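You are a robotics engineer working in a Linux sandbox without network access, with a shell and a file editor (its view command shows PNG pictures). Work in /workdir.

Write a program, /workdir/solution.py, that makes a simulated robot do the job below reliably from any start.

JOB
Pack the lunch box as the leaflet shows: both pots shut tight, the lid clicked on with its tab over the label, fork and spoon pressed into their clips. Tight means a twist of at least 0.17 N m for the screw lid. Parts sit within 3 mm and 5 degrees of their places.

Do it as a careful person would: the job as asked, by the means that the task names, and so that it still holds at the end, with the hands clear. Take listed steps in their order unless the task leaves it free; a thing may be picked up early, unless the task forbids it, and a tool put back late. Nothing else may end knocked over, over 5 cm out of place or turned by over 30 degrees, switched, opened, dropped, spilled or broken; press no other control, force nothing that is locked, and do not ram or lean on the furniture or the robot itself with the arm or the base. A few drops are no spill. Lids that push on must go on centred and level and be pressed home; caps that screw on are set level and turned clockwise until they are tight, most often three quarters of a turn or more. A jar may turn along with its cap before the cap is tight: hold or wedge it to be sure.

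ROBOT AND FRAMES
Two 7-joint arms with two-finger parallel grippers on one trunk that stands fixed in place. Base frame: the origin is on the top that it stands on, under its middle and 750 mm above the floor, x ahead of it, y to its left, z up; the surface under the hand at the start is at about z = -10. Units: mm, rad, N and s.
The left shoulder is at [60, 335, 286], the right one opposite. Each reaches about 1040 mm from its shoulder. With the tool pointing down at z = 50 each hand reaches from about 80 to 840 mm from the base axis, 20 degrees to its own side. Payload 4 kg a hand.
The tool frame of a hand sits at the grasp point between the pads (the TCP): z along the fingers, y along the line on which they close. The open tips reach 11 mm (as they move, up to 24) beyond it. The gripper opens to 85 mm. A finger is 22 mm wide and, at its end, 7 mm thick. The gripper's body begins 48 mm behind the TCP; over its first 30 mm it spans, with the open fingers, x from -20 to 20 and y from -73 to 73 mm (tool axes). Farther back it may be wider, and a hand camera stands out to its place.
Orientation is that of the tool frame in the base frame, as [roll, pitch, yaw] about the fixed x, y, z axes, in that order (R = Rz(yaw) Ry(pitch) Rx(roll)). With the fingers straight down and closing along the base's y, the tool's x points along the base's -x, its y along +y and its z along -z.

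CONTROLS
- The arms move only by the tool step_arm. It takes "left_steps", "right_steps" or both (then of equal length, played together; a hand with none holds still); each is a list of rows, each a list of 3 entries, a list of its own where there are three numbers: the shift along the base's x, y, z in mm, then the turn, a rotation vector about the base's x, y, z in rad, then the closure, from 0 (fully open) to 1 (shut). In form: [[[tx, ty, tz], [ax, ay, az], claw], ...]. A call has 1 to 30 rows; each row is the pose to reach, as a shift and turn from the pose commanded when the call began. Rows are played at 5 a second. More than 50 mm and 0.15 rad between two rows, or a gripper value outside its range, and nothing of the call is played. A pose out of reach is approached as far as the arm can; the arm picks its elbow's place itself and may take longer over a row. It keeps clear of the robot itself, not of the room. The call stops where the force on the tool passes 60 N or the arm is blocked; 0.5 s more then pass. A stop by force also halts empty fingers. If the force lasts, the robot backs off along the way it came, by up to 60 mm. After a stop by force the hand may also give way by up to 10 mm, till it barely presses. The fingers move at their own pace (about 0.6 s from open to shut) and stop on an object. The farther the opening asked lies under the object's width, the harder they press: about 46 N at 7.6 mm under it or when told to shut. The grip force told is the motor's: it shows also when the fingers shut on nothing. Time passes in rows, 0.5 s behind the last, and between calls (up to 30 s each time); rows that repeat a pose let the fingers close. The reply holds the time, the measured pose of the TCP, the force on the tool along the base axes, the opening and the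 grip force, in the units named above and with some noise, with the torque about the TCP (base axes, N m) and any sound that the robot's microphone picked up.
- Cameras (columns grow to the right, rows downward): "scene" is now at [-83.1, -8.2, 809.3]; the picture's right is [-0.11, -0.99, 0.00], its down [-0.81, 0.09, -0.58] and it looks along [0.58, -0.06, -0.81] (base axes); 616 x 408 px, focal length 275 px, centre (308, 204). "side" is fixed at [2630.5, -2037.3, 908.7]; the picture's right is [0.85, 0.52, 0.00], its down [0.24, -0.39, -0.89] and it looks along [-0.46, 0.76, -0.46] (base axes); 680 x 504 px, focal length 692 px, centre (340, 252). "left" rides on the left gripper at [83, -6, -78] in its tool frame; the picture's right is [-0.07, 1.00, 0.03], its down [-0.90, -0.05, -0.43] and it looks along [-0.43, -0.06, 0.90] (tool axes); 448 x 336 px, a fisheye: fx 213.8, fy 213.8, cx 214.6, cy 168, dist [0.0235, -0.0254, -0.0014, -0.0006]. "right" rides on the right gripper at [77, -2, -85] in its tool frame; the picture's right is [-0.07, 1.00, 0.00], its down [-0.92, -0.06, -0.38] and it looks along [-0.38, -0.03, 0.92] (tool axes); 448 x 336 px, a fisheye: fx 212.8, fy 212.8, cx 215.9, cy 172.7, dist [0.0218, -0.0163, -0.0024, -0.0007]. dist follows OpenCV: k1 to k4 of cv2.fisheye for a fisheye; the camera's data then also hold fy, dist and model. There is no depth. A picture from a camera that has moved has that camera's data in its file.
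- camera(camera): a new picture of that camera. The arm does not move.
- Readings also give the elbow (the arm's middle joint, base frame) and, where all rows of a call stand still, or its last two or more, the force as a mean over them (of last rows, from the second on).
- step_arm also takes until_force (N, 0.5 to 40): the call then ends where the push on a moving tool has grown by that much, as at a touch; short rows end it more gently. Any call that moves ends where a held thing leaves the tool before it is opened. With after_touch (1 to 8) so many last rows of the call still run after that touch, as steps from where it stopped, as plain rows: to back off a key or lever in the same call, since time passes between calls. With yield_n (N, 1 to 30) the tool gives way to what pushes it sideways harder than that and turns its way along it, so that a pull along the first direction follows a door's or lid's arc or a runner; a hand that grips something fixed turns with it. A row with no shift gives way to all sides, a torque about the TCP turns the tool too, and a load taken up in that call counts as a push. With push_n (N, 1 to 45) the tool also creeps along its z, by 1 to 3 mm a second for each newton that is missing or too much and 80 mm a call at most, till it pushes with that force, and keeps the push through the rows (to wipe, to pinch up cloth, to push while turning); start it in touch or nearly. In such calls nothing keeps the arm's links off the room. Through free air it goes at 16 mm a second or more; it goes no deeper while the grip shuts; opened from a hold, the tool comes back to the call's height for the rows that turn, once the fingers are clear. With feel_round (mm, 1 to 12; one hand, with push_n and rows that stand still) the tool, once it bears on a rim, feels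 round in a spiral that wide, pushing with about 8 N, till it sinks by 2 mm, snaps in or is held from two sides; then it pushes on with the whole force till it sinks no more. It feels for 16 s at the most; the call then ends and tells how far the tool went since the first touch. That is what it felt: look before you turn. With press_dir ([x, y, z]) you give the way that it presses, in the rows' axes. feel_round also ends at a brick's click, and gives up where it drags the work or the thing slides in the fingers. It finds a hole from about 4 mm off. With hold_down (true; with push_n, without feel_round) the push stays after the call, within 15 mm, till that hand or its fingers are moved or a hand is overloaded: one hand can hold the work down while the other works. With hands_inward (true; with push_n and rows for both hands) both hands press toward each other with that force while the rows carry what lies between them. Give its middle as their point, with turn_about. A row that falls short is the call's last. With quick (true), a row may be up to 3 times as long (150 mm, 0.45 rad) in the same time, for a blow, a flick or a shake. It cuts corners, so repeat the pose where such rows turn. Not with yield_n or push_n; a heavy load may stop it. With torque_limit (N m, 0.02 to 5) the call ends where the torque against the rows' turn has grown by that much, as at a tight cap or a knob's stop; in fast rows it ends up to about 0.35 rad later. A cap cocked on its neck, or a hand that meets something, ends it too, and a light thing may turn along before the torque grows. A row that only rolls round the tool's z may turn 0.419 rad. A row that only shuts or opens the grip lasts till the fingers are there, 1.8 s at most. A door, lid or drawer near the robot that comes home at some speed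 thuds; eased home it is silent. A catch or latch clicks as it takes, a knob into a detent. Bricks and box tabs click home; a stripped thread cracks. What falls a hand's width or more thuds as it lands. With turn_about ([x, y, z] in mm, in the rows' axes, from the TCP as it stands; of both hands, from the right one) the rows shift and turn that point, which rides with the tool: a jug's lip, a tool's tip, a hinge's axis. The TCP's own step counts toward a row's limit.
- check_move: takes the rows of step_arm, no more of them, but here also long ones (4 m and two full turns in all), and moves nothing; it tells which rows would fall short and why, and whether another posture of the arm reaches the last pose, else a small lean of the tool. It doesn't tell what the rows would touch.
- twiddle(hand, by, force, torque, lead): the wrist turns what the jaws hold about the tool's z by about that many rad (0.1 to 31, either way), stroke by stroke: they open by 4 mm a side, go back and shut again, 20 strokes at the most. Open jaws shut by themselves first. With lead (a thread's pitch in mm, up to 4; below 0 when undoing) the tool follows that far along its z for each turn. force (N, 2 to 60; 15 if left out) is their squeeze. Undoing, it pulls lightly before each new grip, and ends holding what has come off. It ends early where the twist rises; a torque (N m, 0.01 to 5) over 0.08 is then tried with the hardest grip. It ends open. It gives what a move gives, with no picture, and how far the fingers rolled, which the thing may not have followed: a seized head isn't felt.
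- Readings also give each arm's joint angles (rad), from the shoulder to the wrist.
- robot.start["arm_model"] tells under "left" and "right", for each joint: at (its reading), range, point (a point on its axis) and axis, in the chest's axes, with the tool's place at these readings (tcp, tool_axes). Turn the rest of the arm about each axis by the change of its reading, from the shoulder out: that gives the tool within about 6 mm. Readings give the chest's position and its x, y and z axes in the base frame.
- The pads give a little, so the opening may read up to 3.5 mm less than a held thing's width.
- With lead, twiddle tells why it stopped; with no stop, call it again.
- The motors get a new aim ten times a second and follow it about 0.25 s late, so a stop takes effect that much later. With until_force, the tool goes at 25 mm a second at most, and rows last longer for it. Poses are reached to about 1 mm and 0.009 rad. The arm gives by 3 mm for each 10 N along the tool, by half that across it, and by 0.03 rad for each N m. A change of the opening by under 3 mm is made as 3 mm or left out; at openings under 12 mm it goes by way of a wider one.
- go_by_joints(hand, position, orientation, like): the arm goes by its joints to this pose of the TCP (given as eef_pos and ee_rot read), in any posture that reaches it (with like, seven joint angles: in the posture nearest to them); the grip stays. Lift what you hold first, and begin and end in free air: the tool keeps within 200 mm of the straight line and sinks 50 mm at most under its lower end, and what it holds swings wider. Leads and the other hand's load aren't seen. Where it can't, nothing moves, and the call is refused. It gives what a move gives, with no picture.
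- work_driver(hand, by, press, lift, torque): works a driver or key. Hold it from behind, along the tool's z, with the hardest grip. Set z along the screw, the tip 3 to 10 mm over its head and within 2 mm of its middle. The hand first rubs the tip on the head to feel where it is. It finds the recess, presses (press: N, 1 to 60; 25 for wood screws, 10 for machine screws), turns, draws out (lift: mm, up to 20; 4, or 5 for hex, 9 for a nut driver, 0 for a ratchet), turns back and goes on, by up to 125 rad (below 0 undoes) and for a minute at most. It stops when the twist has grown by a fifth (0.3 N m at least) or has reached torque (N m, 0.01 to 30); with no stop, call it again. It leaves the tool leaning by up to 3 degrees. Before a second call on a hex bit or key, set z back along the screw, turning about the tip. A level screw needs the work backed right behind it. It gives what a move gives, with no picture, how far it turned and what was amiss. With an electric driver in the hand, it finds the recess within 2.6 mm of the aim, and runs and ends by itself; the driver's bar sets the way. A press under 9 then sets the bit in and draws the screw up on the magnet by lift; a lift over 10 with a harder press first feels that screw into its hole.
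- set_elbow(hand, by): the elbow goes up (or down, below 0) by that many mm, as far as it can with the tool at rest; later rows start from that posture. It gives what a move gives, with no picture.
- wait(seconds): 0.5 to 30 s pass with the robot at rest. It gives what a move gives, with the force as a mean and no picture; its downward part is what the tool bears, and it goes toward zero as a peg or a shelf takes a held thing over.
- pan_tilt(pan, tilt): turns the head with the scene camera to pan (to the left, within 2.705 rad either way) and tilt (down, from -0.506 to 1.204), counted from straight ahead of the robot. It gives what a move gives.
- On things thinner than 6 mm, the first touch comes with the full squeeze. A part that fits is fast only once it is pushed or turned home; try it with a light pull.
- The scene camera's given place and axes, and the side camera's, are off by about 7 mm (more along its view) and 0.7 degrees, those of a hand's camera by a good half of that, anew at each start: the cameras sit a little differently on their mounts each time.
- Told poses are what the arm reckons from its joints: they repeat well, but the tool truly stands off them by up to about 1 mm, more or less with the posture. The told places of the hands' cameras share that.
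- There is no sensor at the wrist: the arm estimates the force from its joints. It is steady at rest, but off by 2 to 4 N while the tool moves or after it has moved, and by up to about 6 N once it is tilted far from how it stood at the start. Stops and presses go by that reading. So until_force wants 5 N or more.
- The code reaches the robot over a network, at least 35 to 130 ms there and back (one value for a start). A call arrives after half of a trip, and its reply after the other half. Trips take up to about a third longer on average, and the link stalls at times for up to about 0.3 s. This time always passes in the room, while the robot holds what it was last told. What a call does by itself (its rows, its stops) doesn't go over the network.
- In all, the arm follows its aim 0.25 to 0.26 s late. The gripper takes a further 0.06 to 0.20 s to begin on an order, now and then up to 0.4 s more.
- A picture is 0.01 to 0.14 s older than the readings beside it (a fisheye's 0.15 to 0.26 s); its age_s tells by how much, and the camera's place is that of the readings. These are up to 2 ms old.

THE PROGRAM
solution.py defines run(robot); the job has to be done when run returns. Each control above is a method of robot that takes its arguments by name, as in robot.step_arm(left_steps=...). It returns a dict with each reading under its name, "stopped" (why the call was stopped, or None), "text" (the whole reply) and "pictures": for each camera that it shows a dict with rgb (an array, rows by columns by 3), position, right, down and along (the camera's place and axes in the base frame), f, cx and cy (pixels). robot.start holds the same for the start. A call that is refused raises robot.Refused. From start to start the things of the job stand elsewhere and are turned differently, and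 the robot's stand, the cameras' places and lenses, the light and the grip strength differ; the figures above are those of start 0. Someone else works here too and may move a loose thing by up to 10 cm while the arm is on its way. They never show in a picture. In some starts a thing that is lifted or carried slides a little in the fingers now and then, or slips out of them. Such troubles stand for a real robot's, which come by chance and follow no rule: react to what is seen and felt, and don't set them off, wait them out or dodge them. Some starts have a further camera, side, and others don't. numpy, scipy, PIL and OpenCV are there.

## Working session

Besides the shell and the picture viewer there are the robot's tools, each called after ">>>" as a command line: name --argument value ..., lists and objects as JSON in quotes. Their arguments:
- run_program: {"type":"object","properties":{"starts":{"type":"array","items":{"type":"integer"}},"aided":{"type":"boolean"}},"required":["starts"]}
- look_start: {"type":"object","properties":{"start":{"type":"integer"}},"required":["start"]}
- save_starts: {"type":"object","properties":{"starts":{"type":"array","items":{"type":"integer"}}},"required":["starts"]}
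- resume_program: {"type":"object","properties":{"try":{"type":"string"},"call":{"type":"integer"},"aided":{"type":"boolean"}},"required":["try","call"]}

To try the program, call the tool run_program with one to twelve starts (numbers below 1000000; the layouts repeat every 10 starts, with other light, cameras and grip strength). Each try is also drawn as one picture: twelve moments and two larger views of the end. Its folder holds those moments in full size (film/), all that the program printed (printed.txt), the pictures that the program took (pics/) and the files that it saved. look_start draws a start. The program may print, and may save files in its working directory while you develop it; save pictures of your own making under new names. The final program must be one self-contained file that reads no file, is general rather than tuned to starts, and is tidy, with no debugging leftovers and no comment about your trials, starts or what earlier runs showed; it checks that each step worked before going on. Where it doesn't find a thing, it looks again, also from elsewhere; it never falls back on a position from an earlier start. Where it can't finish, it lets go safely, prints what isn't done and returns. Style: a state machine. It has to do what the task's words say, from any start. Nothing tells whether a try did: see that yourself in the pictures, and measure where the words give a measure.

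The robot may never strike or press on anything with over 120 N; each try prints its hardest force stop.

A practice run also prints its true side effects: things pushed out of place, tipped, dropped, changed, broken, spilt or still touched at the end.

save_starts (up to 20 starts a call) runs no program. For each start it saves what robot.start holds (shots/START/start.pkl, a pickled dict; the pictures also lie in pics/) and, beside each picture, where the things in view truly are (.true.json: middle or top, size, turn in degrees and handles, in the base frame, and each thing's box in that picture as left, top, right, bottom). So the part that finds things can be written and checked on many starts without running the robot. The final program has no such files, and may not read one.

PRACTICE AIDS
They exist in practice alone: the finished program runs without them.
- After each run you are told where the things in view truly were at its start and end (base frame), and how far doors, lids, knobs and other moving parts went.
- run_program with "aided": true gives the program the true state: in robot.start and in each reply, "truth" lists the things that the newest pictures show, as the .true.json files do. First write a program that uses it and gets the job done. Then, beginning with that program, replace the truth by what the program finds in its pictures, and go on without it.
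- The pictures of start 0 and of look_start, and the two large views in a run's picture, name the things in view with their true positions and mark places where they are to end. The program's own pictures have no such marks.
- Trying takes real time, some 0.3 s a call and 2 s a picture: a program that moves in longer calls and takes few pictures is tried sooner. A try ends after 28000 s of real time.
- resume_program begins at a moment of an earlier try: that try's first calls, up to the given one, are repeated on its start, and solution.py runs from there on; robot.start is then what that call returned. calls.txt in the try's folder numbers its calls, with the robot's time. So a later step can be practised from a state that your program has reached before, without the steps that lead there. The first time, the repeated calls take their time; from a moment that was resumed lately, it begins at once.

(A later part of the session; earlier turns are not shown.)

```bash
cd /workdir && cat src/f_bench.py
```

```text
# ---------------------------------------------------------------------------
# What is known of the board and the things on it
# ---------------------------------------------------------------------------

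class Relief:
    """The heights of the obstacles about a place, each widened by several margins."""

    CELL, SIZE = 0.5, 640
    MARGINS = {0: 6.0, 1: 2.0, 3: 2.0, 6: 0.7, 10: 0.2}  # with the cost of each mm by which one is entered

    def __init__(self, middle, ground, bodies):
        self.middle = middle[:2]
        heights = np.full((self.SIZE, self.SIZE), ground + 1.5, np.float32)
        for corners in sorted(bodies, key=lambda corners: corners[:, 2].max()):
            cv2.fillConvexPoly(heights, cv2.convexHull(self.cells(corners)), corners[:, 2].max())
        self.layers = np.dstack([
            cv2.dilate(heights, cv2.getStructuringElement(cv2.MORPH_ELLIPSE, (int(2 * m / self.CELL) + 1,) * 2))
            for m in self.MARGINS])

    def cells(self, points):
        return np.int32(np.round((points[:, :2] - self.middle) / self.CELL + self.SIZE / 2))

    def overlaps(self, T, gaps):
        """For each margin, how much higher the hand would have to be at these openings."""
        points = apply(T, np.vstack([skin(round(gap)) for gap in gaps]))
        columns, rows = self.cells(points).clip(0, self.SIZE - 1).T
        return (self.layers[rows, columns] - points[:, 2:]).max(0).clip(0)

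    def crowding(self, T, gaps):
        return self.overlaps(T, gaps).clip(0, 30) @ list(self.MARGINS.values())


class Bench:
    SEEN = 0.42  # the least merit of a fit at which a thing counts as seen

    def __init__(self):
        self.parts = leaflet()
        self.lid = next(part for part in self.parts if part.kind == "box lid")
        self.box, self.scale = None, 1.0
        self.rear = None  # the leaflet leans back from behind this y of the box's first place
        self.first_place = None

    @property
    def ground(self):
        return self.box[2, 3]

    @property
    def cruise(self):
        """The height of the TCP at which an empty hand clears everything."""
        return self.ground + 112

    @property
    def skyline(self):
        """The height of the highest thing on the board."""
        return self.ground + (72 if self.lid.packed else RIM) * self.scale

    def beside(self, left, height):
        """A place over the box's long axis, so far to the robot's left."""
        return apply(self.box, (left * np.sign(self.box[1, 0]), 0, height))

    def bodies(self, kind, T):
        return [(colour, apply(T, corners * self.scale)) for colour, corners in SHAPES[kind]]

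    def solids(self, kind, T):
        return [corners for _, corners in self.bodies(kind, T)]

    def rider(self, part):
        """The part that sits on this one, if any."""
        return next((other for other in self.parts if other.packed and other.base is part), None)

    def goal(self, part):
        base = self.box if part.base is None else part.base.pose
        return base @ level(part.place * self.scale, part.yaw)

    def error(self, part):
        """The step from where the part is to the nearest of its goals that look alike."""
        goal, period = self.goal(part), part.how.period
        turn = wrap(yaw_of(goal) - yaw_of(part.pose), period) if period else 0
        return np.r_[(goal - part.pose)[:2, 3], 0, 0, 0, turn]

    def is_off(self, part):
        """Whether a packed part is worth correcting; less so once that has been tried."""
        if "lid" in part.kind or "divider" in part.kind or (self.lid.packed and part.base is not self.lid):
            return False
        error = self.error(part) + (self.error(part.base) if part.kind == "quiche" else 0)
        allowed = min((1.5 if part.how.drag else 2.2) + 0.35 * part.corrections + 0.4 * bool(self.rider(part)), 3)
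        return norm(error[:2]) > allowed or abs(np.degrees(error[5])) > 1.6 * allowed

    def in_sight(self, part):
        rider = self.rider(part)
        covered = part.base is not self.lid if self.lid.packed else rider and rider.fastening
        return part.packed and not covered

    def forget(self, part):
        part.pose, part.packed, part.fast = None, False, False

    def move_box(self, box):
        for part in self.parts:
            if part.packed:
                part.pose = box @ inverse(self.box) @ part.pose
        self.box = box

    def move_part(self, part, T):
        """A lid takes along what it sits on."""
        if part.packed and part is self.lid:
            self.move_box(T @ inverse(part.pose) @ self.box)
        elif part.packed and "lid" in part.kind:
            part.base.pose = level(np.r_[T[:2, 3], part.base.pose[2, 3]])
        part.pose = T

    def lies_on(self, kind, T, place):
        outline = cv2.convexHull(np.float32(np.vstack(self.solids(kind, T))[:, :2]))
        return cv2.pointPolygonTest(outline, (float(place[0]), float(place[1])), True) > -3

    def over_box(self, T):
        return self.lies_on("box", self.box, T[:3, 3])

    def walls(self):
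        """The walls of the box as (pose, corners); y is across each."""
        walls = []
        for k, (half, out) in enumerate(((BOX_X, BOX_Y), (BOX_Y, BOX_X)) * 2):
            T = self.box @ level((0, 0, 0), k * PI / 2) @ pose((0, out * self.scale, 0))
            walls.append((T, apply(T, block((-half, half), (-WALL, 0), (0, RIM)) * self.scale)))
        return walls

    def screens(self, view, T):
        """The walls and dividers that stand between the camera and a part."""
        dividers = [(part.pose, self.solids(part.kind, part.pose)[0])
                    for part in self.parts if part.packed and "divider" in part.kind]
        between = []
        for wall, corners in self.walls() + dividers:
            eye, part = apply(inverse(wall), [view.eye, T[:3, 3]])[:, 1]
            if eye * part < 0 and abs(part) > 8 and T[2, 3] < corners[:, 2].max() - 15:
                between.append(corners)
        return between

    def relief(self, T, without):
        """What a hand may meet near T, apart from one part and what that sits on."""
        bodies = [corners for _, corners in self.walls()]
        bodies += [apply(self.first_place, block((-260, 260), (self.rear + z / 2, self.rear + 200), (z + 20,)))
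                   for z in range(0, 260, 20)]
        for part in self.parts:
            if part.pose is not None and part is not without and part is not without.base:
                bodies += self.solids(part.kind, part.pose)
        return Relief(T[:3, 3], self.ground, bodies)

    def mark_leaflet(self):
        corners = np.vstack([c for part in self.parts for c in self.solids(part.kind, part.pose)])
        self.first_place, self.rear = self.box, apply(inverse(self.box), corners)[:, 1].max() + 12

    # Measuring

    def refine(self, kind, T, views, hidden=()):
        """The merit and the pose of a thing that lies near T."""
        turn = 0.08 if HANDLING[kind].period else 0
        lift, pitch = (3, 0.05) if kind in ("fork", "spoon") and not self.over_box(T) else (0, 0)
        fit = Fit(lambda x, view: self.bodies(kind, T @ pose(x[:3], x[3:])), np.zeros(6),
                  (5, 5, lift, 0, pitch, turn), views, (8, 4, 2, 2),
                  lambda view: list(hidden) + (self.screens(view, T) if kind != "box" else []))
        return fit.merit, T @ pose(fit.x[:3], fit.x[3:])

    def guesses(self, kind, views, frame, spans, count):
        return search(self.bodies(kind, np.eye(4)), HANDLING[kind].period, views, frame, spans, count)

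    def candidates(self, kind, views, frame, spans, count, hidden=()):
        """The (rank, pose) at which the thing may lie, within the spans along a level frame."""
        found = []
        for score, T in self.guesses(kind, views, frame, spans, count):
            steep = sorted(views, key=lambda view: -view.sight(T[:3, 3]))[:4]
            for turn in (0, PI / 2) if kind == "ice pack" else (0,):
                if score > 0.12:
                    merit, fitted = self.refine(kind, T @ level((0, 0, 0), turn), steep, hidden)
                    found += [(merit + score, fitted)] * int(merit > self.SEEN)
        return sorted(found, key=first_item, reverse=True)

    def find_near(self, kind, T, views, span, hidden=()):
        """The pose of a thing within the span about T, turned as little as may be; or None."""
        period = HANDLING[kind].period
        for _, found in self.candidates(kind, views, level(T[:3, 3], yaw_of(T)), (span, span), 2, hidden):
            turn = yaw_of(found) - yaw_of(T)
            return found @ level((0, 0, 0), (wrap(turn, period) if period else 0) - turn)
        return None

    def track(self, kind, T, views, span, hidden=()):
        """The pose of a thing that should still lie at T, or else within the span; or None."""
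        merit, found = self.refine(kind, T, views, hidden)
        return found if merit > 0.6 else self.find_near(kind, T, views, span, hidden)

    def track_box(self, views, hidden=()):
        kind, T = ("box lid", self.lid.pose) if self.lid.packed else ("box", self.box)
        found = self.track(kind, T, views, 120, hidden)
        if found is None:
            raise Trouble("the box is not where it was")
        self.move_box(found @ inverse(T) @ self.box)

    def track_part(self, part, views, hidden=()):
        """Measures a packed part anew; tells whether it is there."""
        rider = self.rider(part)
        hidden = list(hidden) + (self.solids(rider.kind, rider.pose) if rider else [])
        found = part.pose if part is self.lid else self.track(part.kind, part.pose, views, 15, hidden)
        if found is not None:
            self.move_part(part, found)
        return found is not None

    def in_hand(self, kind, held, first, now, felt):
        """The pose of a part in the tool frame, from how it has slid between two views; None if it is gone."""
        def fit(view, leeway):
            return Fit(lambda x, view: self.bodies(kind, view.tcp @ pose(x[:3], x[3:]) @ held),
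                       np.zeros(6), leeway, [view], (12, 6, 3, 2, 2))

        before, after = (fit(view, (3, 1, 3, 0, 0.05, 0.01)) for view in (first, now))
        if after.merit < (0.2 if felt else 0.7 * before.merit):
            return None
        across = np.r_[np.cross(unit(held[:3, 3] - apply(inverse(now.tcp), now.eye)), (0, 1, 0)), 0, 0, 0]
        if min(abs(across @ after.x), abs(across @ (after.x - before.x))) < 1.5:
            return held
        return pose(after.x[:3], after.x[3:]) @ held

    def take_stock(self, views):
        """Gives each part that has no place the best candidate that is not something else."""
        kinds = sorted({part.kind for part in self.parts if part.pose is None})
        found = [(rank, kind, T) for kind in kinds for rank, T in self.candidates(
            kind, views, raised(self.box, 6 * (kind in ("fork", "spoon"))), (470, 260),
            3 if HANDLING[kind].period else 7)]
        for _, kind, T in sorted(found, key=first_item, reverse=True):
            part = next((part for part in self.parts if part.kind == kind and part.pose is None), None)
            taken = self.over_box(T) or any(self.lies_on(other.kind, other.pose, T[:3, 3])
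                                            for other in self.parts if other.pose is not None)
            if part and not taken:
                part.pose = T
```

```bash
cd /workdir && cat src/g_packer.py src/z_run.py; cat exp/log.py
```

```text
# ---------------------------------------------------------------------------
# The state machine. Each state is the method of its name and gives the next state.
# ---------------------------------------------------------------------------

class State(Enum):
    FIND_BOX = auto()
    CALIBRATE = auto()
    FIND_LABEL = auto()
    TAKE_STOCK = auto()
    CHOOSE = auto()
    LOCATE = auto()
    GRASP = auto()
    CARRY = auto()
    SEAT = auto()
    RELEASE = auto()
    CHECK = auto()
    NUDGE = auto()
    SNAP = auto()
    SCREW = auto()
    TIGHTEN = auto()
    RECOVER = auto()
    FINISH = auto()
    END = auto()


class Packer:
    MOST_TROUBLES = 25
    MOST_LOOKS = 5
    MOST_TRIES = 14  # of grasps, nudges and strokes on one part
    TWIST = 0.2  # N m that the screw lid has to withstand

    def __init__(self, robot):
        self.link, self.bench = Link(robot), Bench()
        self.hands = [Hand(self.link, side) for side in ("left", "right")]
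        self.hand, self.part = self.hands[0], None  # those at work
        self.held = None  # the pose of the part in the tool frame
        self.taken_at = self.target = None  # the poses of the TCP for grasping it and for setting it down
        self.grip_view = None  # the last view of it in the fingers
        self.troubles = self.looks = self.misses = 0
        self.ready = False

    def run(self):
        state = State.FIND_BOX
        while state is not State.END:
            try:
                state = getattr(self, state.name.lower())()
            except Trouble as trouble:
                print(f"{state.name}: {trouble}")
                self.troubles += 1
                state = State.RECOVER if self.troubles < self.MOST_TROUBLES else State.FINISH

    # Helpers

    def use(self, hand):
        for other in self.hands:
            if other is not hand:
                other.park()
        self.hand = hand
        return hand

    def use_nearest(self, place):
        """The hand at work, unless the other one reaches the place clearly better."""
        def cost(hand):
            return hand.effort(hand_pose(place, hand.bearing(place))) - 1.5 * (hand is self.hand)
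        return self.use(min(self.hands, key=cost))

    def look_from(self, T):
        self.hand.travel(T, self.bench.cruise, Hand.OPEN)
        return self.hand.look()

    def openings(self):
        """The openings at which the fingers come down round the part, hold it and let it go."""
        how = self.part.how
        return np.array([how.width + 14, how.held, how.loose]) * self.bench.scale

    def best_target(self, hand, hold, relief):
        """The cost and the pose of the TCP for setting the part down; hold is the TCP in its frame."""
        goal, period = self.bench.goal(self.part), self.part.how.period
        first = 0 if period else yaw_of(self.bench.box) - yaw_of(goal @ hold)
        poses = [goal @ level((0, 0, 0), first + turn) @ hold for turn in np.arange(0, 6.2, period or PI / 12)]
        return min(((hand.effort(T) + relief.crowding(T, self.openings()[1:]), T) for T in poses), key=first_item)

    def plan_grasp(self):
        """The hand, and its pose in the part's frame, with most room at both ends of the way."""
        part, bench, how = self.part, self.bench, self.part.how
        here, there = bench.relief(part.pose, part), bench.relief(bench.goal(part), part)
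        wide, held, loose = self.openings()
        first = 0 if how.period else yaw_of(bench.box) - yaw_of(part.pose)
        apart = PI / 2 if part.kind == "ice pack" else PI if how.period else PI / 12
        options = []
        for hand, x, turn in product(self.hands, how.offsets, np.arange(0, 6.2, apart)):
            hold = hand_pose((x * bench.scale, 0, how.tips * bench.scale + tip_reach(held)), first + turn)
            T = part.pose @ hold
            cost = hand.effort(T) + here.crowding(T, (held, loose)) + here.crowding(T, (wide,)) / 2 + abs(x) / 2
            options.append((cost + self.best_target(hand, hold, there)[0] - (hand is self.hand), hand, hold))
        return min(options, key=first_item)[1:]

    def touch_top(self):
        """Sets the finger tips on the middle of a packed part; gives the TCP's pose for that."""
        part, bench = self.part, self.bench
        relief, spread = bench.relief(part.pose, part), part.how.spread
        top = np.array([0, 0, part.how.top * bench.scale + tip_reach(spread)])
        hand = self.use(min(self.hands, key=lambda hand: abs(hand.spare_reach(hand_pose(part.pose[:3, 3], 0)) - 250)))
        if part.fastening == "screw" and not part.fast:
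            start = hand.above(part.pose[:3, 3] + top, 2.2)
        else:
            way = unit(bench.error(part)[:3]) * (part.how.inside > 0)
            start = min((hand_pose(part.pose[:3, 3] + top, yaw_of(bench.box) + k * PI / 8) for k in range(16)),
                        key=lambda T: hand.effort(T) + relief.crowding(T, (spread, part.how.inside or spread))
                        + 12 * abs(way @ T[:3, 0]))
        hand.travel(at_height(start, bench.cruise) @ pose((-40, 0, 0)), bench.cruise, spread)
        views = [hand.look()]
        bench.track_box(views)
        if not bench.track_part(part, views):
            raise Trouble(f"the {part.kind} is not where it was put")
        start[:2, 3] = part.pose[:2, 3]
        hand.go(at_height(start, bench.cruise), raised(start, 14), pace=20)
        hand.settle(raised(start, 14))
        hand.touch(raised(start, -14))
        return start

    def excess(self):
        """How much too high the part under the finger tips stands."""
        part, bench = self.part, self.bench
        return self.hand.tcp[2, 3] - tip_reach(self.hand.gap) - part.how.top * bench.scale - bench.goal(part)[2, 3]

    # Getting to know the place

    def find_box(self):
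        bench, area = self.bench, (level((480, 0, 3)), (380, 600))
        for hand in self.hands:
            hand.straighten()
        for pan in np.roll([0.0, 0.45, -0.45], self.troubles):
            self.link.call("pan_tilt", pan=float(pan), tilt=0.92)
            views = [View(self.link.call("camera", camera="scene")["pictures"]["scene"])]
            lid = bench.guesses("box lid", views, *area, 1)[0][1]
            for score, T in bench.guesses("box", views, *area, 4):
                if score > 0.45 and not bench.lies_on("box", T, lid[:3, 3]):
                    bench.box = T
                    return State.CALIBRATE
        raise Trouble("the box is not in sight")

    def calibrate(self):
        """Feels the height of the box's floor. Then fits the box, the scale of the set and each
        camera's seat on its hand to views all round."""
        bench, views, heights = self.bench, {}, []
        for hand in self.hands:
            self.use(hand)
            turns = hand.sign * np.array([-2.3, -0.8, 0.8, 2.3])
            far = [self.look_from(hand.above(bench.beside(hand.sign * 110, 230), turn)) for turn in turns[1::-1]]
            bench.box = bench.guesses("box", far, bench.box, (120, 120), 1)[0][1]
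            views[hand] = far + [self.look_from(hand.above(bench.beside(0, 120), turn)) for turn in turns]
            hand.go(hand.above(bench.beside(0, 120)), gap=0)
            hand.go(raised(hand.tcp, -65), pace=20)
            heights.append(hand.touch(raised(hand.tcp, -55)))
            hand.ease_off(12)
        floor = at_height(bench.box, np.mean(heights))
        bench.scale = np.mean([hand.calibrate(floor, views[hand])[1] for hand in self.hands])
        for hand in self.hands:
            bench.box = raised(hand.calibrate(floor, views[hand], bench.scale)[0], -FLOOR * bench.scale)
            hand.balance_white(views[hand])
        return State.FIND_LABEL

    def find_label(self):
        bench = self.bench
        sides = [bench.box, bench.box @ level((0, 0, 0), PI)]
        for box in sorted(sides, key=lambda box: box[:3, 1] @ box[:3, 3]):
            T = box @ hand_pose((0, -100, 140), -PI / 2)
            view = self.look_from(self.use_nearest(T[:3, 3]).within_reach(T))
            wall = np.array([[(x, -BOX_Y, z) for z in (22, 25, 28)] for x in (-70, -15, 0, 15, 70)])
            teal = sample(view.mask("teal"), view.project(apply(box, wall * bench.scale))).mean(1)
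            if teal[1:4].mean() < teal[::4].mean() - 0.3:
                bench.box, self.ready = box, True
                return State.TAKE_STOCK
        raise Trouble("the box's label is not in sight")

    def take_stock(self):
        """Finds the parts that have no known place; after a look in vain, all loose ones anew."""
        bench, views = self.bench, []
        for part in bench.parts:
            if self.looks and not part.packed:
                part.pose = None
        for hand in sorted(self.hands, key=lambda hand: hand is not self.hand):
            place = bench.beside(hand.sign * (190, 250, 110)[self.looks % 3], (225, 260)[self.looks % 2])
            self.use(hand)
            turns = np.array([2.3, 0.8, -0.8, -2.3]) * (1 if hand.winding(hand.tcp) > 0 else -1)
            views += [self.look_from(hand.above(place, turn)) for turn in turns]
        bench.track_box(views)
        bench.take_stock(views)
        missing = [part.kind for part in bench.parts if part.pose is None]
        self.looks = self.looks + 1 if missing else 0
        if missing:
            print("Not in sight:", ", ".join(missing))
            return State.TAKE_STOCK if self.looks < self.MOST_LOOKS else State.FINISH
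        if bench.rear is None:
            bench.mark_leaflet()
        return State.CHOOSE

    def choose(self):
        """Goes on with the first step of the leaflet that is not as it should be."""
        bench = self.bench
        if any(part.pose is None for part in bench.parts):
            return State.TAKE_STOCK
        for part in bench.parts:
            if not part.packed:
                state = State.LOCATE
            elif bench.is_off(part):
                part.corrections += 1
                part = bench.rider(part) or part
                state = State.NUDGE if part.how.drag else State.LOCATE
            elif part.fastening and not part.fast:
                state = State.SCREW if part.fastening == "screw" else State.SNAP
            else:
                continue
            self.part, self.misses = part, 0
            part.tries += 1
            return state if part.tries <= self.MOST_TRIES else State.FINISH
        return State.FINISH

    # Moving a part

    def locate(self):
        part, bench = self.part, self.bench
        for _ in range(3):
            hand, hold = self.plan_grasp()
            self.use(hand)
            over = at_height(level((part.pose @ hold)[:3, 3], yaw_of(part.pose @ hold)), bench.cruise) @ pose(turn=(PI, 0, 0))
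            aside = min((over @ pose((0, y, 0)) for y in (45, -45)), key=lambda T: norm((T - bench.box)[:2, 3]))
            views = [self.look_from(hand.within_reach(aside)), self.look_from(over)]
            before, found = part.pose, bench.find_near(part.kind, part.pose, views, 30)
            if found is None:
                bench.forget(part)
                bench.take_stock(views[1:])
                return State.CHOOSE
            bench.move_part(part, found)
            if norm(difference(before, found) * LEVERS) < 8:
                self.taken_at = found @ hold
                return State.GRASP
        raise Trouble(f"the {part.kind} does not lie still")

    def grasp(self):
        part, bench, hand = self.part, self.bench, self.hand
        (wide, held, loose), relief = self.openings(), bench.relief(part.pose, part)
        wide = loose if relief.overlaps(self.taken_at, (wide,))[1] else wide
        hold = inverse(part.pose) @ raised(self.taken_at, min(relief.overlaps(self.taken_at, (held,))[0], 3))
        top = max(corners[:, 2].max() for corners in bench.solids(part.kind, part.pose))
        ready = at_height(part.pose @ hold, max(top + 12, bench.ground + 42) + tip_reach(wide))
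        hand.go(ready, gap=wide, pace=15)
        hand.settle(ready)
        if hand.lower(part.pose @ hold, 4, 6):
            raise Trouble(f"the fingers met something on their way down to the {part.kind}")
        merit, found = bench.refine(part.kind, part.pose, [hand.look()])
        if merit < Bench.SEEN or norm((found - part.pose)[:2, 3]) > 4:
            hand.go(ready, pace=15)
            return State.CHOOSE
        hand.settle(part.pose @ hold)
        hand.grip(part.how.shut * bench.scale)
        self.taken_at, self.held = hand.tcp, inverse(hand.tcp) @ part.pose
        self.held = centred(self.held, part.how.period)
        part.packed = part.fast = False
        if hand.gap > held + 5:
            raise Trouble(f"the fingers do not close on the {part.kind} as they should")
        self.grip_view = hand.look()
        return State.CARRY

    def carry(self):
        """Brings the part over its place, seeing on the way how it and its base now stand."""
        part, bench, hand = self.part, self.bench, self.hand
        relief = bench.relief(bench.goal(part), part)
        height = bench.skyline + 10 + hand.tcp[2, 3] - (hand.tcp @ self.held)[2, 3]
        over = at_height(self.best_target(hand, inverse(self.held), relief)[1], height)
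        if part is bench.lid:
            lookout = pose(bench.box[:3, :3] @ (0, -120, 70)) @ over
        else:
            lookout = raised(over, 10) @ pose((-40 * (part.base is not None), 0, 0))
        hand.go(at_height(hand.tcp, height), pace=14)
        hand.go(hand.within_reach(lookout), pace=30)
        view = hand.look()
        felt = hand.read("finger_force") > 0.5 and hand.gap > self.openings()[1] / 2
        self.held = bench.in_hand(part.kind, self.held, self.grip_view, view, felt)
        self.grip_view = view
        if self.held is None:
            bench.forget(part)
            raise Trouble(f"the {part.kind} has slipped from the fingers")
        hidden = bench.solids(part.kind, view.tcp @ self.held)
        bench.track_box([view], hidden)
        if part.base not in (None, bench.lid) and not bench.track_part(part.base, [view], hidden):
            raise Trouble(f"the {part.base.kind} is not where it was put")
        self.target = self.best_target(hand, inverse(self.held), bench.relief(bench.goal(part), part))[1]
        hand.go(at_height(self.target, height), pace=25)
        return State.SEAT

    def seat(self):
        part, bench, hand, target = self.part, self.bench, self.hand, self.target
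        hand.settle(at_height(target, hand.tcp[2, 3] - 4))
        if part.how.push:
            part.snaps = self.link.snaps
            self.insert(target)
        else:
            fall = bench.relief(target, part).overlaps(target, self.openings()[1:])[0]
            target = raised(target, 1.04 * fall + 0.8)
            if not hand.lower(raised(target, 5), 4, 6):
                hand.settle(raised(target, 5))
                hand.lower(target, 1.5, 6)
        excess = hand.tcp[2, 3] - target[2, 3]
        if excess < part.proud + 2.5:
            return State.RELEASE
        hand.ease_off(8)
        self.misses += 1
        if self.misses > 1:
            raise Trouble(f"the {part.kind} stops {excess:.0f} mm over its place")
        return State.CARRY

    def insert(self, target):
        """Lowers the part into its seat. Where it comes down on an edge instead, it is tried a little
        to the side: away from the end that bears if that is the rim of the box, else to and fro."""
        part, hand = self.part, self.hand
        height = target[2, 3] + part.how.entry * self.bench.scale + 3
        for attempt in range(1, 5):
            hand.go(at_height(target, min(height, hand.tcp[2, 3])), pace=8)
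            hand.settle(at_height(target, hand.tcp[2, 3]))
            unloaded = hand.read("wrist_torque")
            hand.lower(raised(target, -5), 2, 5.5)
            height = hand.tcp[2, 3] + 4
            if hand.tcp[2, 3] < target[2, 3] + part.proud + 2.5:
                hand.press(part.how.push, target[2, 3] - 3)
                return
            hand.press(5, height - 6)
            lever = np.cross(UP, hand.read("wrist_torque") - unloaded) @ target[:3, 0]
            hand.ease_off(4)
            on_rim = "divider" in part.kind and height - target[2, 3] > part.how.entry * self.bench.scale - 2
            target = target @ pose((-np.sign(lever), 0, 0) if on_rim else (0, attempt * (-1) ** attempt, 0))

    def release(self):
        part, hand = self.part, self.hand
        part.pose, part.packed = hand.tcp @ self.held, True
        height = part.pose[2, 3] if part.fastening else self.bench.goal(part)[2, 3]
        part.pose = level(np.r_[part.pose[:2, 3], height], yaw_of(part.pose))
        hand.ease_off()
        self.let_go()
        return State.CHECK

    def let_go(self):
        hand = self.hand
        hand.set_gap(self.openings()[2])
        self.held = None
        hand.go(raised(hand.tcp, 25), pace=6)
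        hand.go(at_height(hand.tcp, max(hand.tcp[2, 3], self.bench.cruise)), pace=15)

    def check(self):
        """Measures all that is packed against the box."""
        bench = self.bench
        place = bench.beside(0, 118)
        hand = self.use_nearest(place)
        turn = wrap(yaw_of(bench.box) - hand.bearing(place) - PI / 2, PI).clip(-0.9, 0.9)
        turns = sorted((turn + PI / 2, turn - PI / 2), key=lambda turn: abs(turn - hand.winding(hand.tcp)))
        views = [self.look_from(hand.above(place, turn)) for turn in turns]
        bench.track_box(views)
        for part in bench.parts:
            if bench.in_sight(part) and not bench.track_part(part, views):
                print(f"The {part.kind} is not at its place.")
                bench.forget(part)
        return State.CHOOSE

    # Work with the finger tips

    def nudge(self):
        """Drags the part to its place, by its top or with the fingers spread inside it."""
        start = self.touch_top()
        hand, part = self.hand, self.part
        if part.how.inside:
            hand.ease_off(2)
            hand.set_gap(part.how.inside * self.bench.scale)
        else:
            hand.press(7, start[2, 3] - 8)
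        step = self.bench.error(part.base if part.fastening else part)
        hand.line(step, max(norm(step[:3]), 20 * abs(step[5])) + 1)
        if part.how.inside:
            hand.set_gap(0)
        hand.ease_off(12)
        return State.CHECK

    def snap(self):
        part, bench = self.part, self.bench
        start = self.touch_top()
        if self.link.snaps == part.snaps:
            self.hand.press(54, start[2, 3] - 14)
        excess = self.excess()
        self.hand.ease_off(12)
        if self.link.snaps == part.snaps or excess > 2:
            raise Trouble(f"the {part.kind} has not snapped in and stands {excess:.1f} mm high")
        part.fast, part.pose = True, at_height(part.pose, bench.goal(part)[2, 3])
        return State.CHECK

    def screw(self):
        """Runs the lid down its thread, stroke by stroke, and keeps the pot in its place."""
        part, bench, turn = self.part, self.bench, 4.2
        for _ in range(7):
            start = self.touch_top()
            hand = self.hand
            hand.press(13, start[2, 3] - 14)
            before, feed = self.excess(), PITCH * turn / (2 * PI)
            hand.line(bench.error(part.base) - (0, 0, feed, 0, 0, turn), 30, push_n=13)
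            after = self.excess()
            hand.ease_off(12)
            part.pose = at_height(part.pose, bench.goal(part)[2, 3] + max(after, 0))
            if before - after < 0.5 * feed and after < 1.8:
                return State.TIGHTEN
        raise Trouble(f"the screw lid still stands {after:.1f} mm high")

    def tighten(self):
        """A hard push holds the pot on the floor of the box while the lid is turned. Then the lid
        has to withstand the twist, twice."""
        part, turn = self.part, np.array([0, 0, 0, 0, 0, -1.0])
        start = self.touch_top()
        hand, proofs = self.hand, 0
        for stroke in range(5):
            hand.press(51, start[2, 3] - 8)
            if stroke == 0:
                hand.line(1.2 * turn, 12)
            else:
                proofs += "torque" in hand.line(0.4 * turn, 10, torque_limit=self.TWIST)
            hand.ease_off(4)
            if proofs == 2:
                part.fast, part.pose = True, at_height(part.pose, self.bench.goal(part)[2, 3])
                return State.CHECK
            hand.lower(raised(hand.tcp, -15), 2, 6)
        raise Trouble("the screw lid does not take the twist")

    # Trouble and the end

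    def put_back(self):
        hand, bench = self.hand, self.bench
        if hand.strain.any():
            hand.ease_off(4)
        if self.held is not None:
            hand.travel(raised(self.taken_at, 12), bench.cruise + 20, pace=20)
            hand.settle(raised(self.taken_at, 12))
            hand.lower(raised(self.taken_at, 0.5), 2, 6)
            self.let_go()

    def recover(self):
        if not self.ready:
            return State.FIND_BOX
        self.put_back()
        for part in self.bench.parts:
            if not part.packed:
                part.pose = None
        return State.TAKE_STOCK

    def finish(self):
        for step in (self.put_back, self.hand.park, *(hand.park for hand in self.hands)):
            try:
                step()
            except Trouble as trouble:
                print(trouble)
        left = [part.kind for part in self.bench.parts
                if not part.packed or (part.fastening and not part.fast) or self.bench.is_off(part)]
        print("Not done: " + ", ".join(left) if left else "The lunch box is packed.")
        return State.END


def run(robot):
    Packer(robot).run()


import pickle, zlib, time as _time, traceback
np.set_printoptions(precision=2,suppress=True,linewidth=200)
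NAME={'mini quiche':'quiche','lunch box lid':'box lid','lunch fork':'fork','lunch spoon':'spoon'}
LOG=[];CALLS=[];TRACE=[];P=[None];LAST=[None]
def note(*a): TRACE.append('%4d %6.1f '%(len(CALLS),P[0].link.readings['time'])+' '.join(str(x) for x in a))
_print=print
def print(*a): _print('[%d]'%len(CALLS),*a);note('>>>',*a)
_call=Link.call
def call(self,control,**a):
    r=_call(self,control,**a);R=self.readings;pk=P[0];s=pk.hand.side
    if control=='step_arm': s='left' if 'left_steps' in a else 'right'
    if control=='camera' and a['camera']!='scene': s=a['camera']
    h=[h for h in pk.hands if h.side==s][0]
    extra=[l for l in r.get('text','').split('\n') if not l.startswith(('left','right','time','chest','head','stopped'))] if control!='camera' else []
    CALLS.append(dict(control=control,side=s,t=R['time'],tcp=h.tcp,F=h.read('ft_force'),T=h.read('wrist_torque'),gap=h.gap,ff=h.read('finger_force'),q=h.read('joint angles'),stopped=r.get('stopped'),extra=extra,opts={k:v for k,v in a.items() if 'steps' not in k},last=a.get(s+'_steps',[None])[-1],n=len(a.get(s+'_steps',[]))))
    if (r.get('stopped') and 'until' not in str(a.keys())) or any('heard' in e for e in extra): note('   !',(r.get('stopped') or '')[:110],' '.join(extra)[:120])
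    if control=='camera' and a['camera']!='scene':
        pic=dict(r['pictures'][s]);pic['rgb']=None;b=pk.bench
        LAST[0]=r.get('truth')
        LOG.append(dict(n=len(CALLS),side=s,pic=pic,truth=r.get('truth'),gap=h.gap,tcp=h.tcp,M=h.mount_error,bal=h.balance,box=b.box,scale=b.scale,held=pk.held,state=pk.state,part=b.parts.index(pk.part) if pk.part else None,parts=[(p.pose,p.packed,p.fast) for p in b.parts]))
    return r
Link.call=call
def truepose(t,sc):
    k=NAME.get(t['name'],t['name'])
    T=level(t['centre'],np.radians(t['yaw']))
    V=np.vstack([c for _,c in SHAPES[k]]);mid=(V.min(0)+V.max(0))/2
    if k=='box lid': mid[1]=-4.3
    return T@pose(-mid*sc)
def versus(kind,T,frame):
    c=[t for t in LAST[0] or [] if NAME.get(t['name'],t['name'])==kind]
    if not c or T is None: return ''
    t=min(c,key=lambda t:norm(T[:3,3]-t['centre']));Q=truepose(t,P[0].bench.scale);per=HANDLING[kind].period
    return 'true-est %s yaw %.1f tilt %s'%((frame[:3,:3].T@(Q-T)[:3,3]).round(1),np.degrees(wrap(yaw_of(Q)-yaw_of(T),per)) if per else 0,t.get('tilt'))
_fit=Fit.__init__;FITS=[]
def fit(self,*a,**k): _fit(self,*a,**k);FITS.append((self.merit,self.x))
Fit.__init__=fit
_ih=Bench.in_hand
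def in_hand(self,kind,held,first,now,*a):
    n=len(FITS);r=_ih(self,kind,held,first,now,*a);note('   in hand'+' SLID'*(r is not held),*['%.2f %s'%(m,(x*(1,1,1,57,57,57)).round(1)) for m,x in FITS[n:]],versus(kind,now.tcp@held,now.tcp),'gap',P[0].hand.gap);return r
Bench.in_hand=in_hand
_ex=Packer.excess
def excess(self): r=_ex(self);note('   excess %.2f push %.1f'%(r,self.hand.push),self.hand.read('wrist_torque'));return r
Packer.excess=excess
def wrapstate(name):
    f=getattr(Packer,name)
    def g(self):
        self.state=name;n=len(FITS);r=f(self);b=self.bench;p=self.part;h=self.hand
        m='m '+' '.join('%d'%(100*m) for m,_ in FITS[n:n+13]) if len(FITS)>n else ''
        if name=='choose': note('==',r.name,p and p.kind)
        elif name=='calibrate': note(name,m,b.box[:3,3],b.scale,[(difference(np.eye(4),h.mount_error)*LEVERS,h.balance) for h in self.hands])
        elif name=='check': note(name,h.side,m,' '.join('%s%s'%(q.kind[:3],(b.box[:3,:3].T@b.error(q)[:3])[:2].round(1)) +('%.1f'%np.degrees(b.error(q)[5]) if q.how.period else '') for q in b.parts if q.packed and (q is p or q is p.base or norm(b.error(q)[:2])>1.2)),versus(p.kind,p.pose,b.box))
        elif name in('locate','grasp'): note(name,h.side,m,versus(p.kind,p.pose,h.tcp),'gap',h.gap,h.read('finger_force'),'w %.1f'%h.winding(h.tcp))
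        elif name=='seat': note(name,'->',r.name,'d',difference(self.target,h.tcp)[:3],'push %.1f'%h.push,'w %.1f'%h.winding(h.tcp),'yaw %.0f'%np.degrees(wrap(yaw_of(h.tcp)-yaw_of(b.box))))
        elif name=='take_stock': note(name,[(q.kind,versus(q.kind,q.pose,b.box)) for q in b.parts if q is p])
        elif name!='release': note(name,h.side,m)
        return r
    setattr(Packer,name,g)
for st in State:
    if st is not State.END: wrapstate(st.name.lower())
_lower=Hand.lower
def lower(self,goal,*a):
    r=_lower(self,goal,*a)
    if P[0].state=='seat' and r and P[0].part.how.push: note('   met at %.1f'%(self.tcp[2,3]-P[0].target[2,3]),(inverse(P[0].target)@goal)[:2,3].round(1))
    return r
Hand.lower=lower
_touch=Hand.touch
def touch(self,g):
    r=_touch(self,g)
    if P[0].state in('calibrate','find_label'): note('   touch',self.side,'%.2f'%r)
    return r
Hand.touch=touch
Packer.MOST_TROUBLES=6;Packer.MOST_TRIES=7;Packer.MOST_LOOKS=2
def run(robot):
    P[0]=pk=Packer(robot);pk.state=''
    try: pk.run()
    except Exception: note(traceback.format_exc());print(traceback.format_exc().splitlines()[-1])
    finally:
        pickle.dump(dict(log=LOG,calls=CALLS,start=robot.start.get('truth')),open('log.pkl','wb'));open('trace.txt','w').write('\n'.join(TRACE)+'\n')
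```

```bash
cd /workdir && ls runs | tail -30 && ls runs/019* | head -30 && cat tmp/rl.py tmp/calls.py tmp/u2.py tmp/u9.py tmp/ed.py tmp/dev.py
```

```text
010_start7
010_start8
010_start9
011_start0
011_start10
011_start20
012_start0
012_start10
012_start20
016_start0
016_start11
016_start3
016_start6
017_start0
017_start1
017_start11
017_start2
017_start4
017_start5
017_start7
017_start8
018_start5
019_start0
019_start1
019_start2
019_start4
019_start5
019_start7
019_start8
019_start9
runs/019_start0:
calls.txt
film
film.png
log.pkl
pics
printed.txt
solution.py
trace.txt

runs/019_start1:
calls.txt
film
film.png
log.pkl
pics
printed.txt
solution.py
trace.txt

runs/019_start2:
calls.txt
film
film.png
log.pkl
pics
printed.txt
solution.py
trace.txt

import sys;sys.path.insert(0,'/workdir/tmp')
exec(open('/workdir/tmp/dev.py').read())
from PIL import Image
import os
class Run:
    def __init__(s,name):
        s.name=name;d=loadrun(name);s.log=d['log'];s.calls=d['calls'];s.start=d['start']
        s.files=sorted(glob.glob(f'/workdir/runs/{name}/pics/*.png'),key=lambda f:int(os.path.basename(f).split('_')[0]))
        s.hand=[f for f in s.files if ('left' in f or 'right' in f) and not os.path.basename(f).startswith('000')]
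    def view(s,i,M=None):
        l=s.log[i];pic=dict(l['pic']);pic['rgb']=np.array(Image.open(s.hand[i]).convert('RGB'))
        return hview(dict(l,pic=pic),l['M'] if M is None else M,l['bal'])
    def true(s,i,kind,near=None):
        l=s.log[i];c=[t for t in l['truth'] or [] if NAME.get(t['name'],t['name'])==kind or (kind=='box' and t['name']=='lunch box')]
        if not c: return None
        return c[0] if near is None else min(c,key=lambda t:norm(np.array(t['centre'])[:2]-near[:2]))
    def bench(s,i):
        l=s.log[i];b=Bench();b.box=l['box'];b.scale=l['scale']
        for p,(T,pk,f) in zip(b.parts,l['parts']): p.pose,p.packed,p.fast=T,pk,f
        return b
exec(open('/workdir/tmp/rl.py').read())
R=Run(sys.argv[1])
for n in range(int(sys.argv[2]),int(sys.argv[3])+1):
    c=R.calls[n-1];T=c['tcp'];Rm=T[:3,:3]
    if c['control']=='camera':
        l=[l for l in R.log if l['n']==n];s=''
        if l and l[0]['part'] is not None:
            l=l[0];k=Bench().parts[l['part']].kind;t=R.true(R.log.index(l) if 0 else [x['n'] for x in R.log].index(n),k,T[:3,3]);s=(l['state'],k,t and (t['centre'],t['yaw'],t['tilt']))
        print(n,'cam',s);continue
    print(n,'%.1f'%c['t'],c['side'][0],T[:3,3].round(1),'lean',np.degrees(Rm.T@UP)[:2].round(1),'F',(Rm.T@c['F']).round(1),'T',(Rm.T@c['T']).round(2),'g',c['gap'],c['ff'],'n',c['n'],*c['opts'].values(),(c['stopped'] or '')[11:60],' '.join(e for e in c['extra'] if 'heard' in e))
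exec(open('/workdir/tmp/rl.py').read())
for name in sys.argv[1:]:
    R=Run(name);L=R.log;print(name)
    for i in range(1,len(L)-1):
        if L[i]['state']=='check' and L[i+1]['state']!='check':
            b=R.bench(i+1);D=[t['centre'] for t in L[i]['truth'] if 'divider' in t['name'] and norm(np.array(t['centre'])[:2]-b.box[:2,3])<50]
            if len(D)<3: continue
            tb=level(np.r_[np.mean(D,0)[:2],b.box[2,3]],yaw_of(b.box))
            s='%d %s box %s'%(i,L[i]['side'][0],apply(inverse(b.box),tb[:3,3])[:2].round(1))
            for p in b.parts:
                if p.packed and 'divider' not in p.kind and 'lid' not in p.kind:
                    t=R.true(i,p.kind,p.pose[:3,3])
                    if t: s+=' %s%s/%s'%(p.kind[:3],(apply(inverse(tb),t['centre'])-(p.place if p.base is None else p.base.place)*b.scale)[:2].round(1),(-b.box[:3,:3].T@b.error(p)[:3])[:2].round(1))
            print(s.replace('  ',' ').replace('[ ','['))
exec(open('/workdir/tmp/rl.py').read())
ims=[]
for a in sys.argv[1:]:
    name,k,ns=a.split(':');R=Run(name)
    for n in ns.split(','):
        i=max(j for j,l in enumerate(R.log) if l['n']<=int(n));l=R.log[i];b=R.bench(i);v=R.view(i)
        p=b.parts[int(k)];t=R.true(i,p.kind,(p.pose if p.pose is not None else l['tcp'])[:3,3])
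        if not t: ims.append(draw(v,[],full=True,size=330));continue
        T=truepose(t,b.scale)[1];fs=[];_f=Fit.__init__
        def f(s,*a,**k): _f(s,*a,**k);fs.append(s)
        Fit.__init__=f;r=b.rider(p);m,T2=b.refine(p.kind,T,[v],b.solids(r.kind,r.pose) if r else []);Fit.__init__=_f
        print(name,l['n'],l['state'],p.kind,'%.2f'%m,(T2-T)[:3,3],t['tilt']);ims.append(draw(v,b.bodies(p.kind,T2),fs[-1],size=330,pad=25))
mont(ims,4)

def sub(f,a,b):
    f='/workdir/'+f;s=open(f).read();assert s.count(a)==1,(f,s.count(a),a);open(f,'w').write(s.replace(a,b))
def between(f,a,b,new):
    f='/workdir/'+f;s=open(f).read();i=s.index(a);j=s.index(b,i) if b else len(s);open(f,'w').write(s[:i]+new+s[j:])
A,B,C,E,F,G='src/a_geom.py','src/b_view.py','src/c_kinds.py','src/e_hand.py','src/f_bench.py','src/g_packer.py'
import glob as _g
for _f in sorted(_g.glob('/workdir/src/[a-y]_*.py')): exec(compile(open(_f).read(),_f,'exec'))
import pickle, json, glob, sys, time
from geo import mont, save
np.set_printoptions(precision=2,suppress=True,linewidth=200)
def draw(view,bodies,fit=None,size=400,pad=12,full=False):
    pts=[]
    for c,b in bodies:
        i,j,t=view.outline(b);pts.append(view.project(b[i]*(1-t)+b[j]*t))
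    A=np.vstack(pts) if pts else np.zeros((1,2));H,W=view.clear.shape
    lo=np.clip(A.min(0)-pad,0,[W-20,H-20]).astype(int);hi=np.clip(A.max(0)+pad,lo+20,[W,H]).astype(int)
    if full: lo=np.array([0,0]);hi=np.array([W,H])
    k=size/max(hi-lo)
    im=cv2.resize(np.uint8(np.clip(view.rgb*(0.6+0.4*view.clear[...,None]),0,1)*255)[lo[1]:hi[1],lo[0]:hi[0]],None,fx=k,fy=k,interpolation=cv2.INTER_CUBIC)
    f=lambda p:tuple(int(a) for a in np.round((p-lo+.5)*k-.5))
    if fit:
        for pr in fit.pairs:
            if pr[0] is view:
                for e in pr[5]: cv2.circle(im,f(e),1,(0,0,0),-1)
    for p in A: cv2.circle(im,f(p),1 if size>300 else 0,(255,0,255),-1)
    return im
def flat(view,T,w,h,res,img=None):
    a=(np.arange(int(w/res))+.5)*res-w/2;b=h/2-(np.arange(int(h/res))+.5)*res
    P=T[:3,3]+a[None,:,None]*T[:3,0]+b[:,None,None]*T[:3,1]
    uv=np.float32(view.project(P))
    return np.uint8(np.clip(cv2.remap(view.rgb,uv[...,0],uv[...,1],cv2.INTER_CUBIC),0,1)*255)
def grid(im,w,h,res,step=10):
    for a in range(-int(w/2//step)*step,int(w/2)+1,step):
        for b in range(-int(h/2//step)*step,int(h/2)+1,step):
            cv2.circle(im,(int((a+w/2)/res),int((h/2-b)/res)),2 if a==0 or b==0 else 1,(255,0,0),-1)
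    return im
RUNS=['005_start10','004_start11','004_start12','005_start3','005_start4','005_start15','005_start6','005_start7','005_start8','005_start9']
def loadrun(r): return pickle.load(open(f'/workdir/runs/{r}/log.pkl','rb'))
def grey(V):
    g=np.mean([v.rgb[v.cover(v.fingers,-6)*v.lit>.5].mean(0) for v in V],0);return g.mean()/g
def hview(l,M,gain=1.0):
    v=View(l['pic'],M,gain);v.tcp=l['tcp'];v.gap=l['gap']
    v.fingers=[apply(l['tcp'],b) for b in gripper(l['gap'])];v.clear=v.lit*(1-v.cover(v.fingers,2));return v
NAME={'mini quiche':'quiche','lunch box lid':'box lid','lunch fork':'fork','lunch spoon':'spoon'}
def truepose(t,sc):
    k=NAME.get(t['name'],t['name'])
    T=level(t['centre'],np.radians(t['yaw']))
    V=np.vstack([c for _,c in SHAPES[k]]);mid=(V.min(0)+V.max(0))/2
    if k=='box lid': mid[1]=-4.3
    return k,T@pose(-mid*sc)
```

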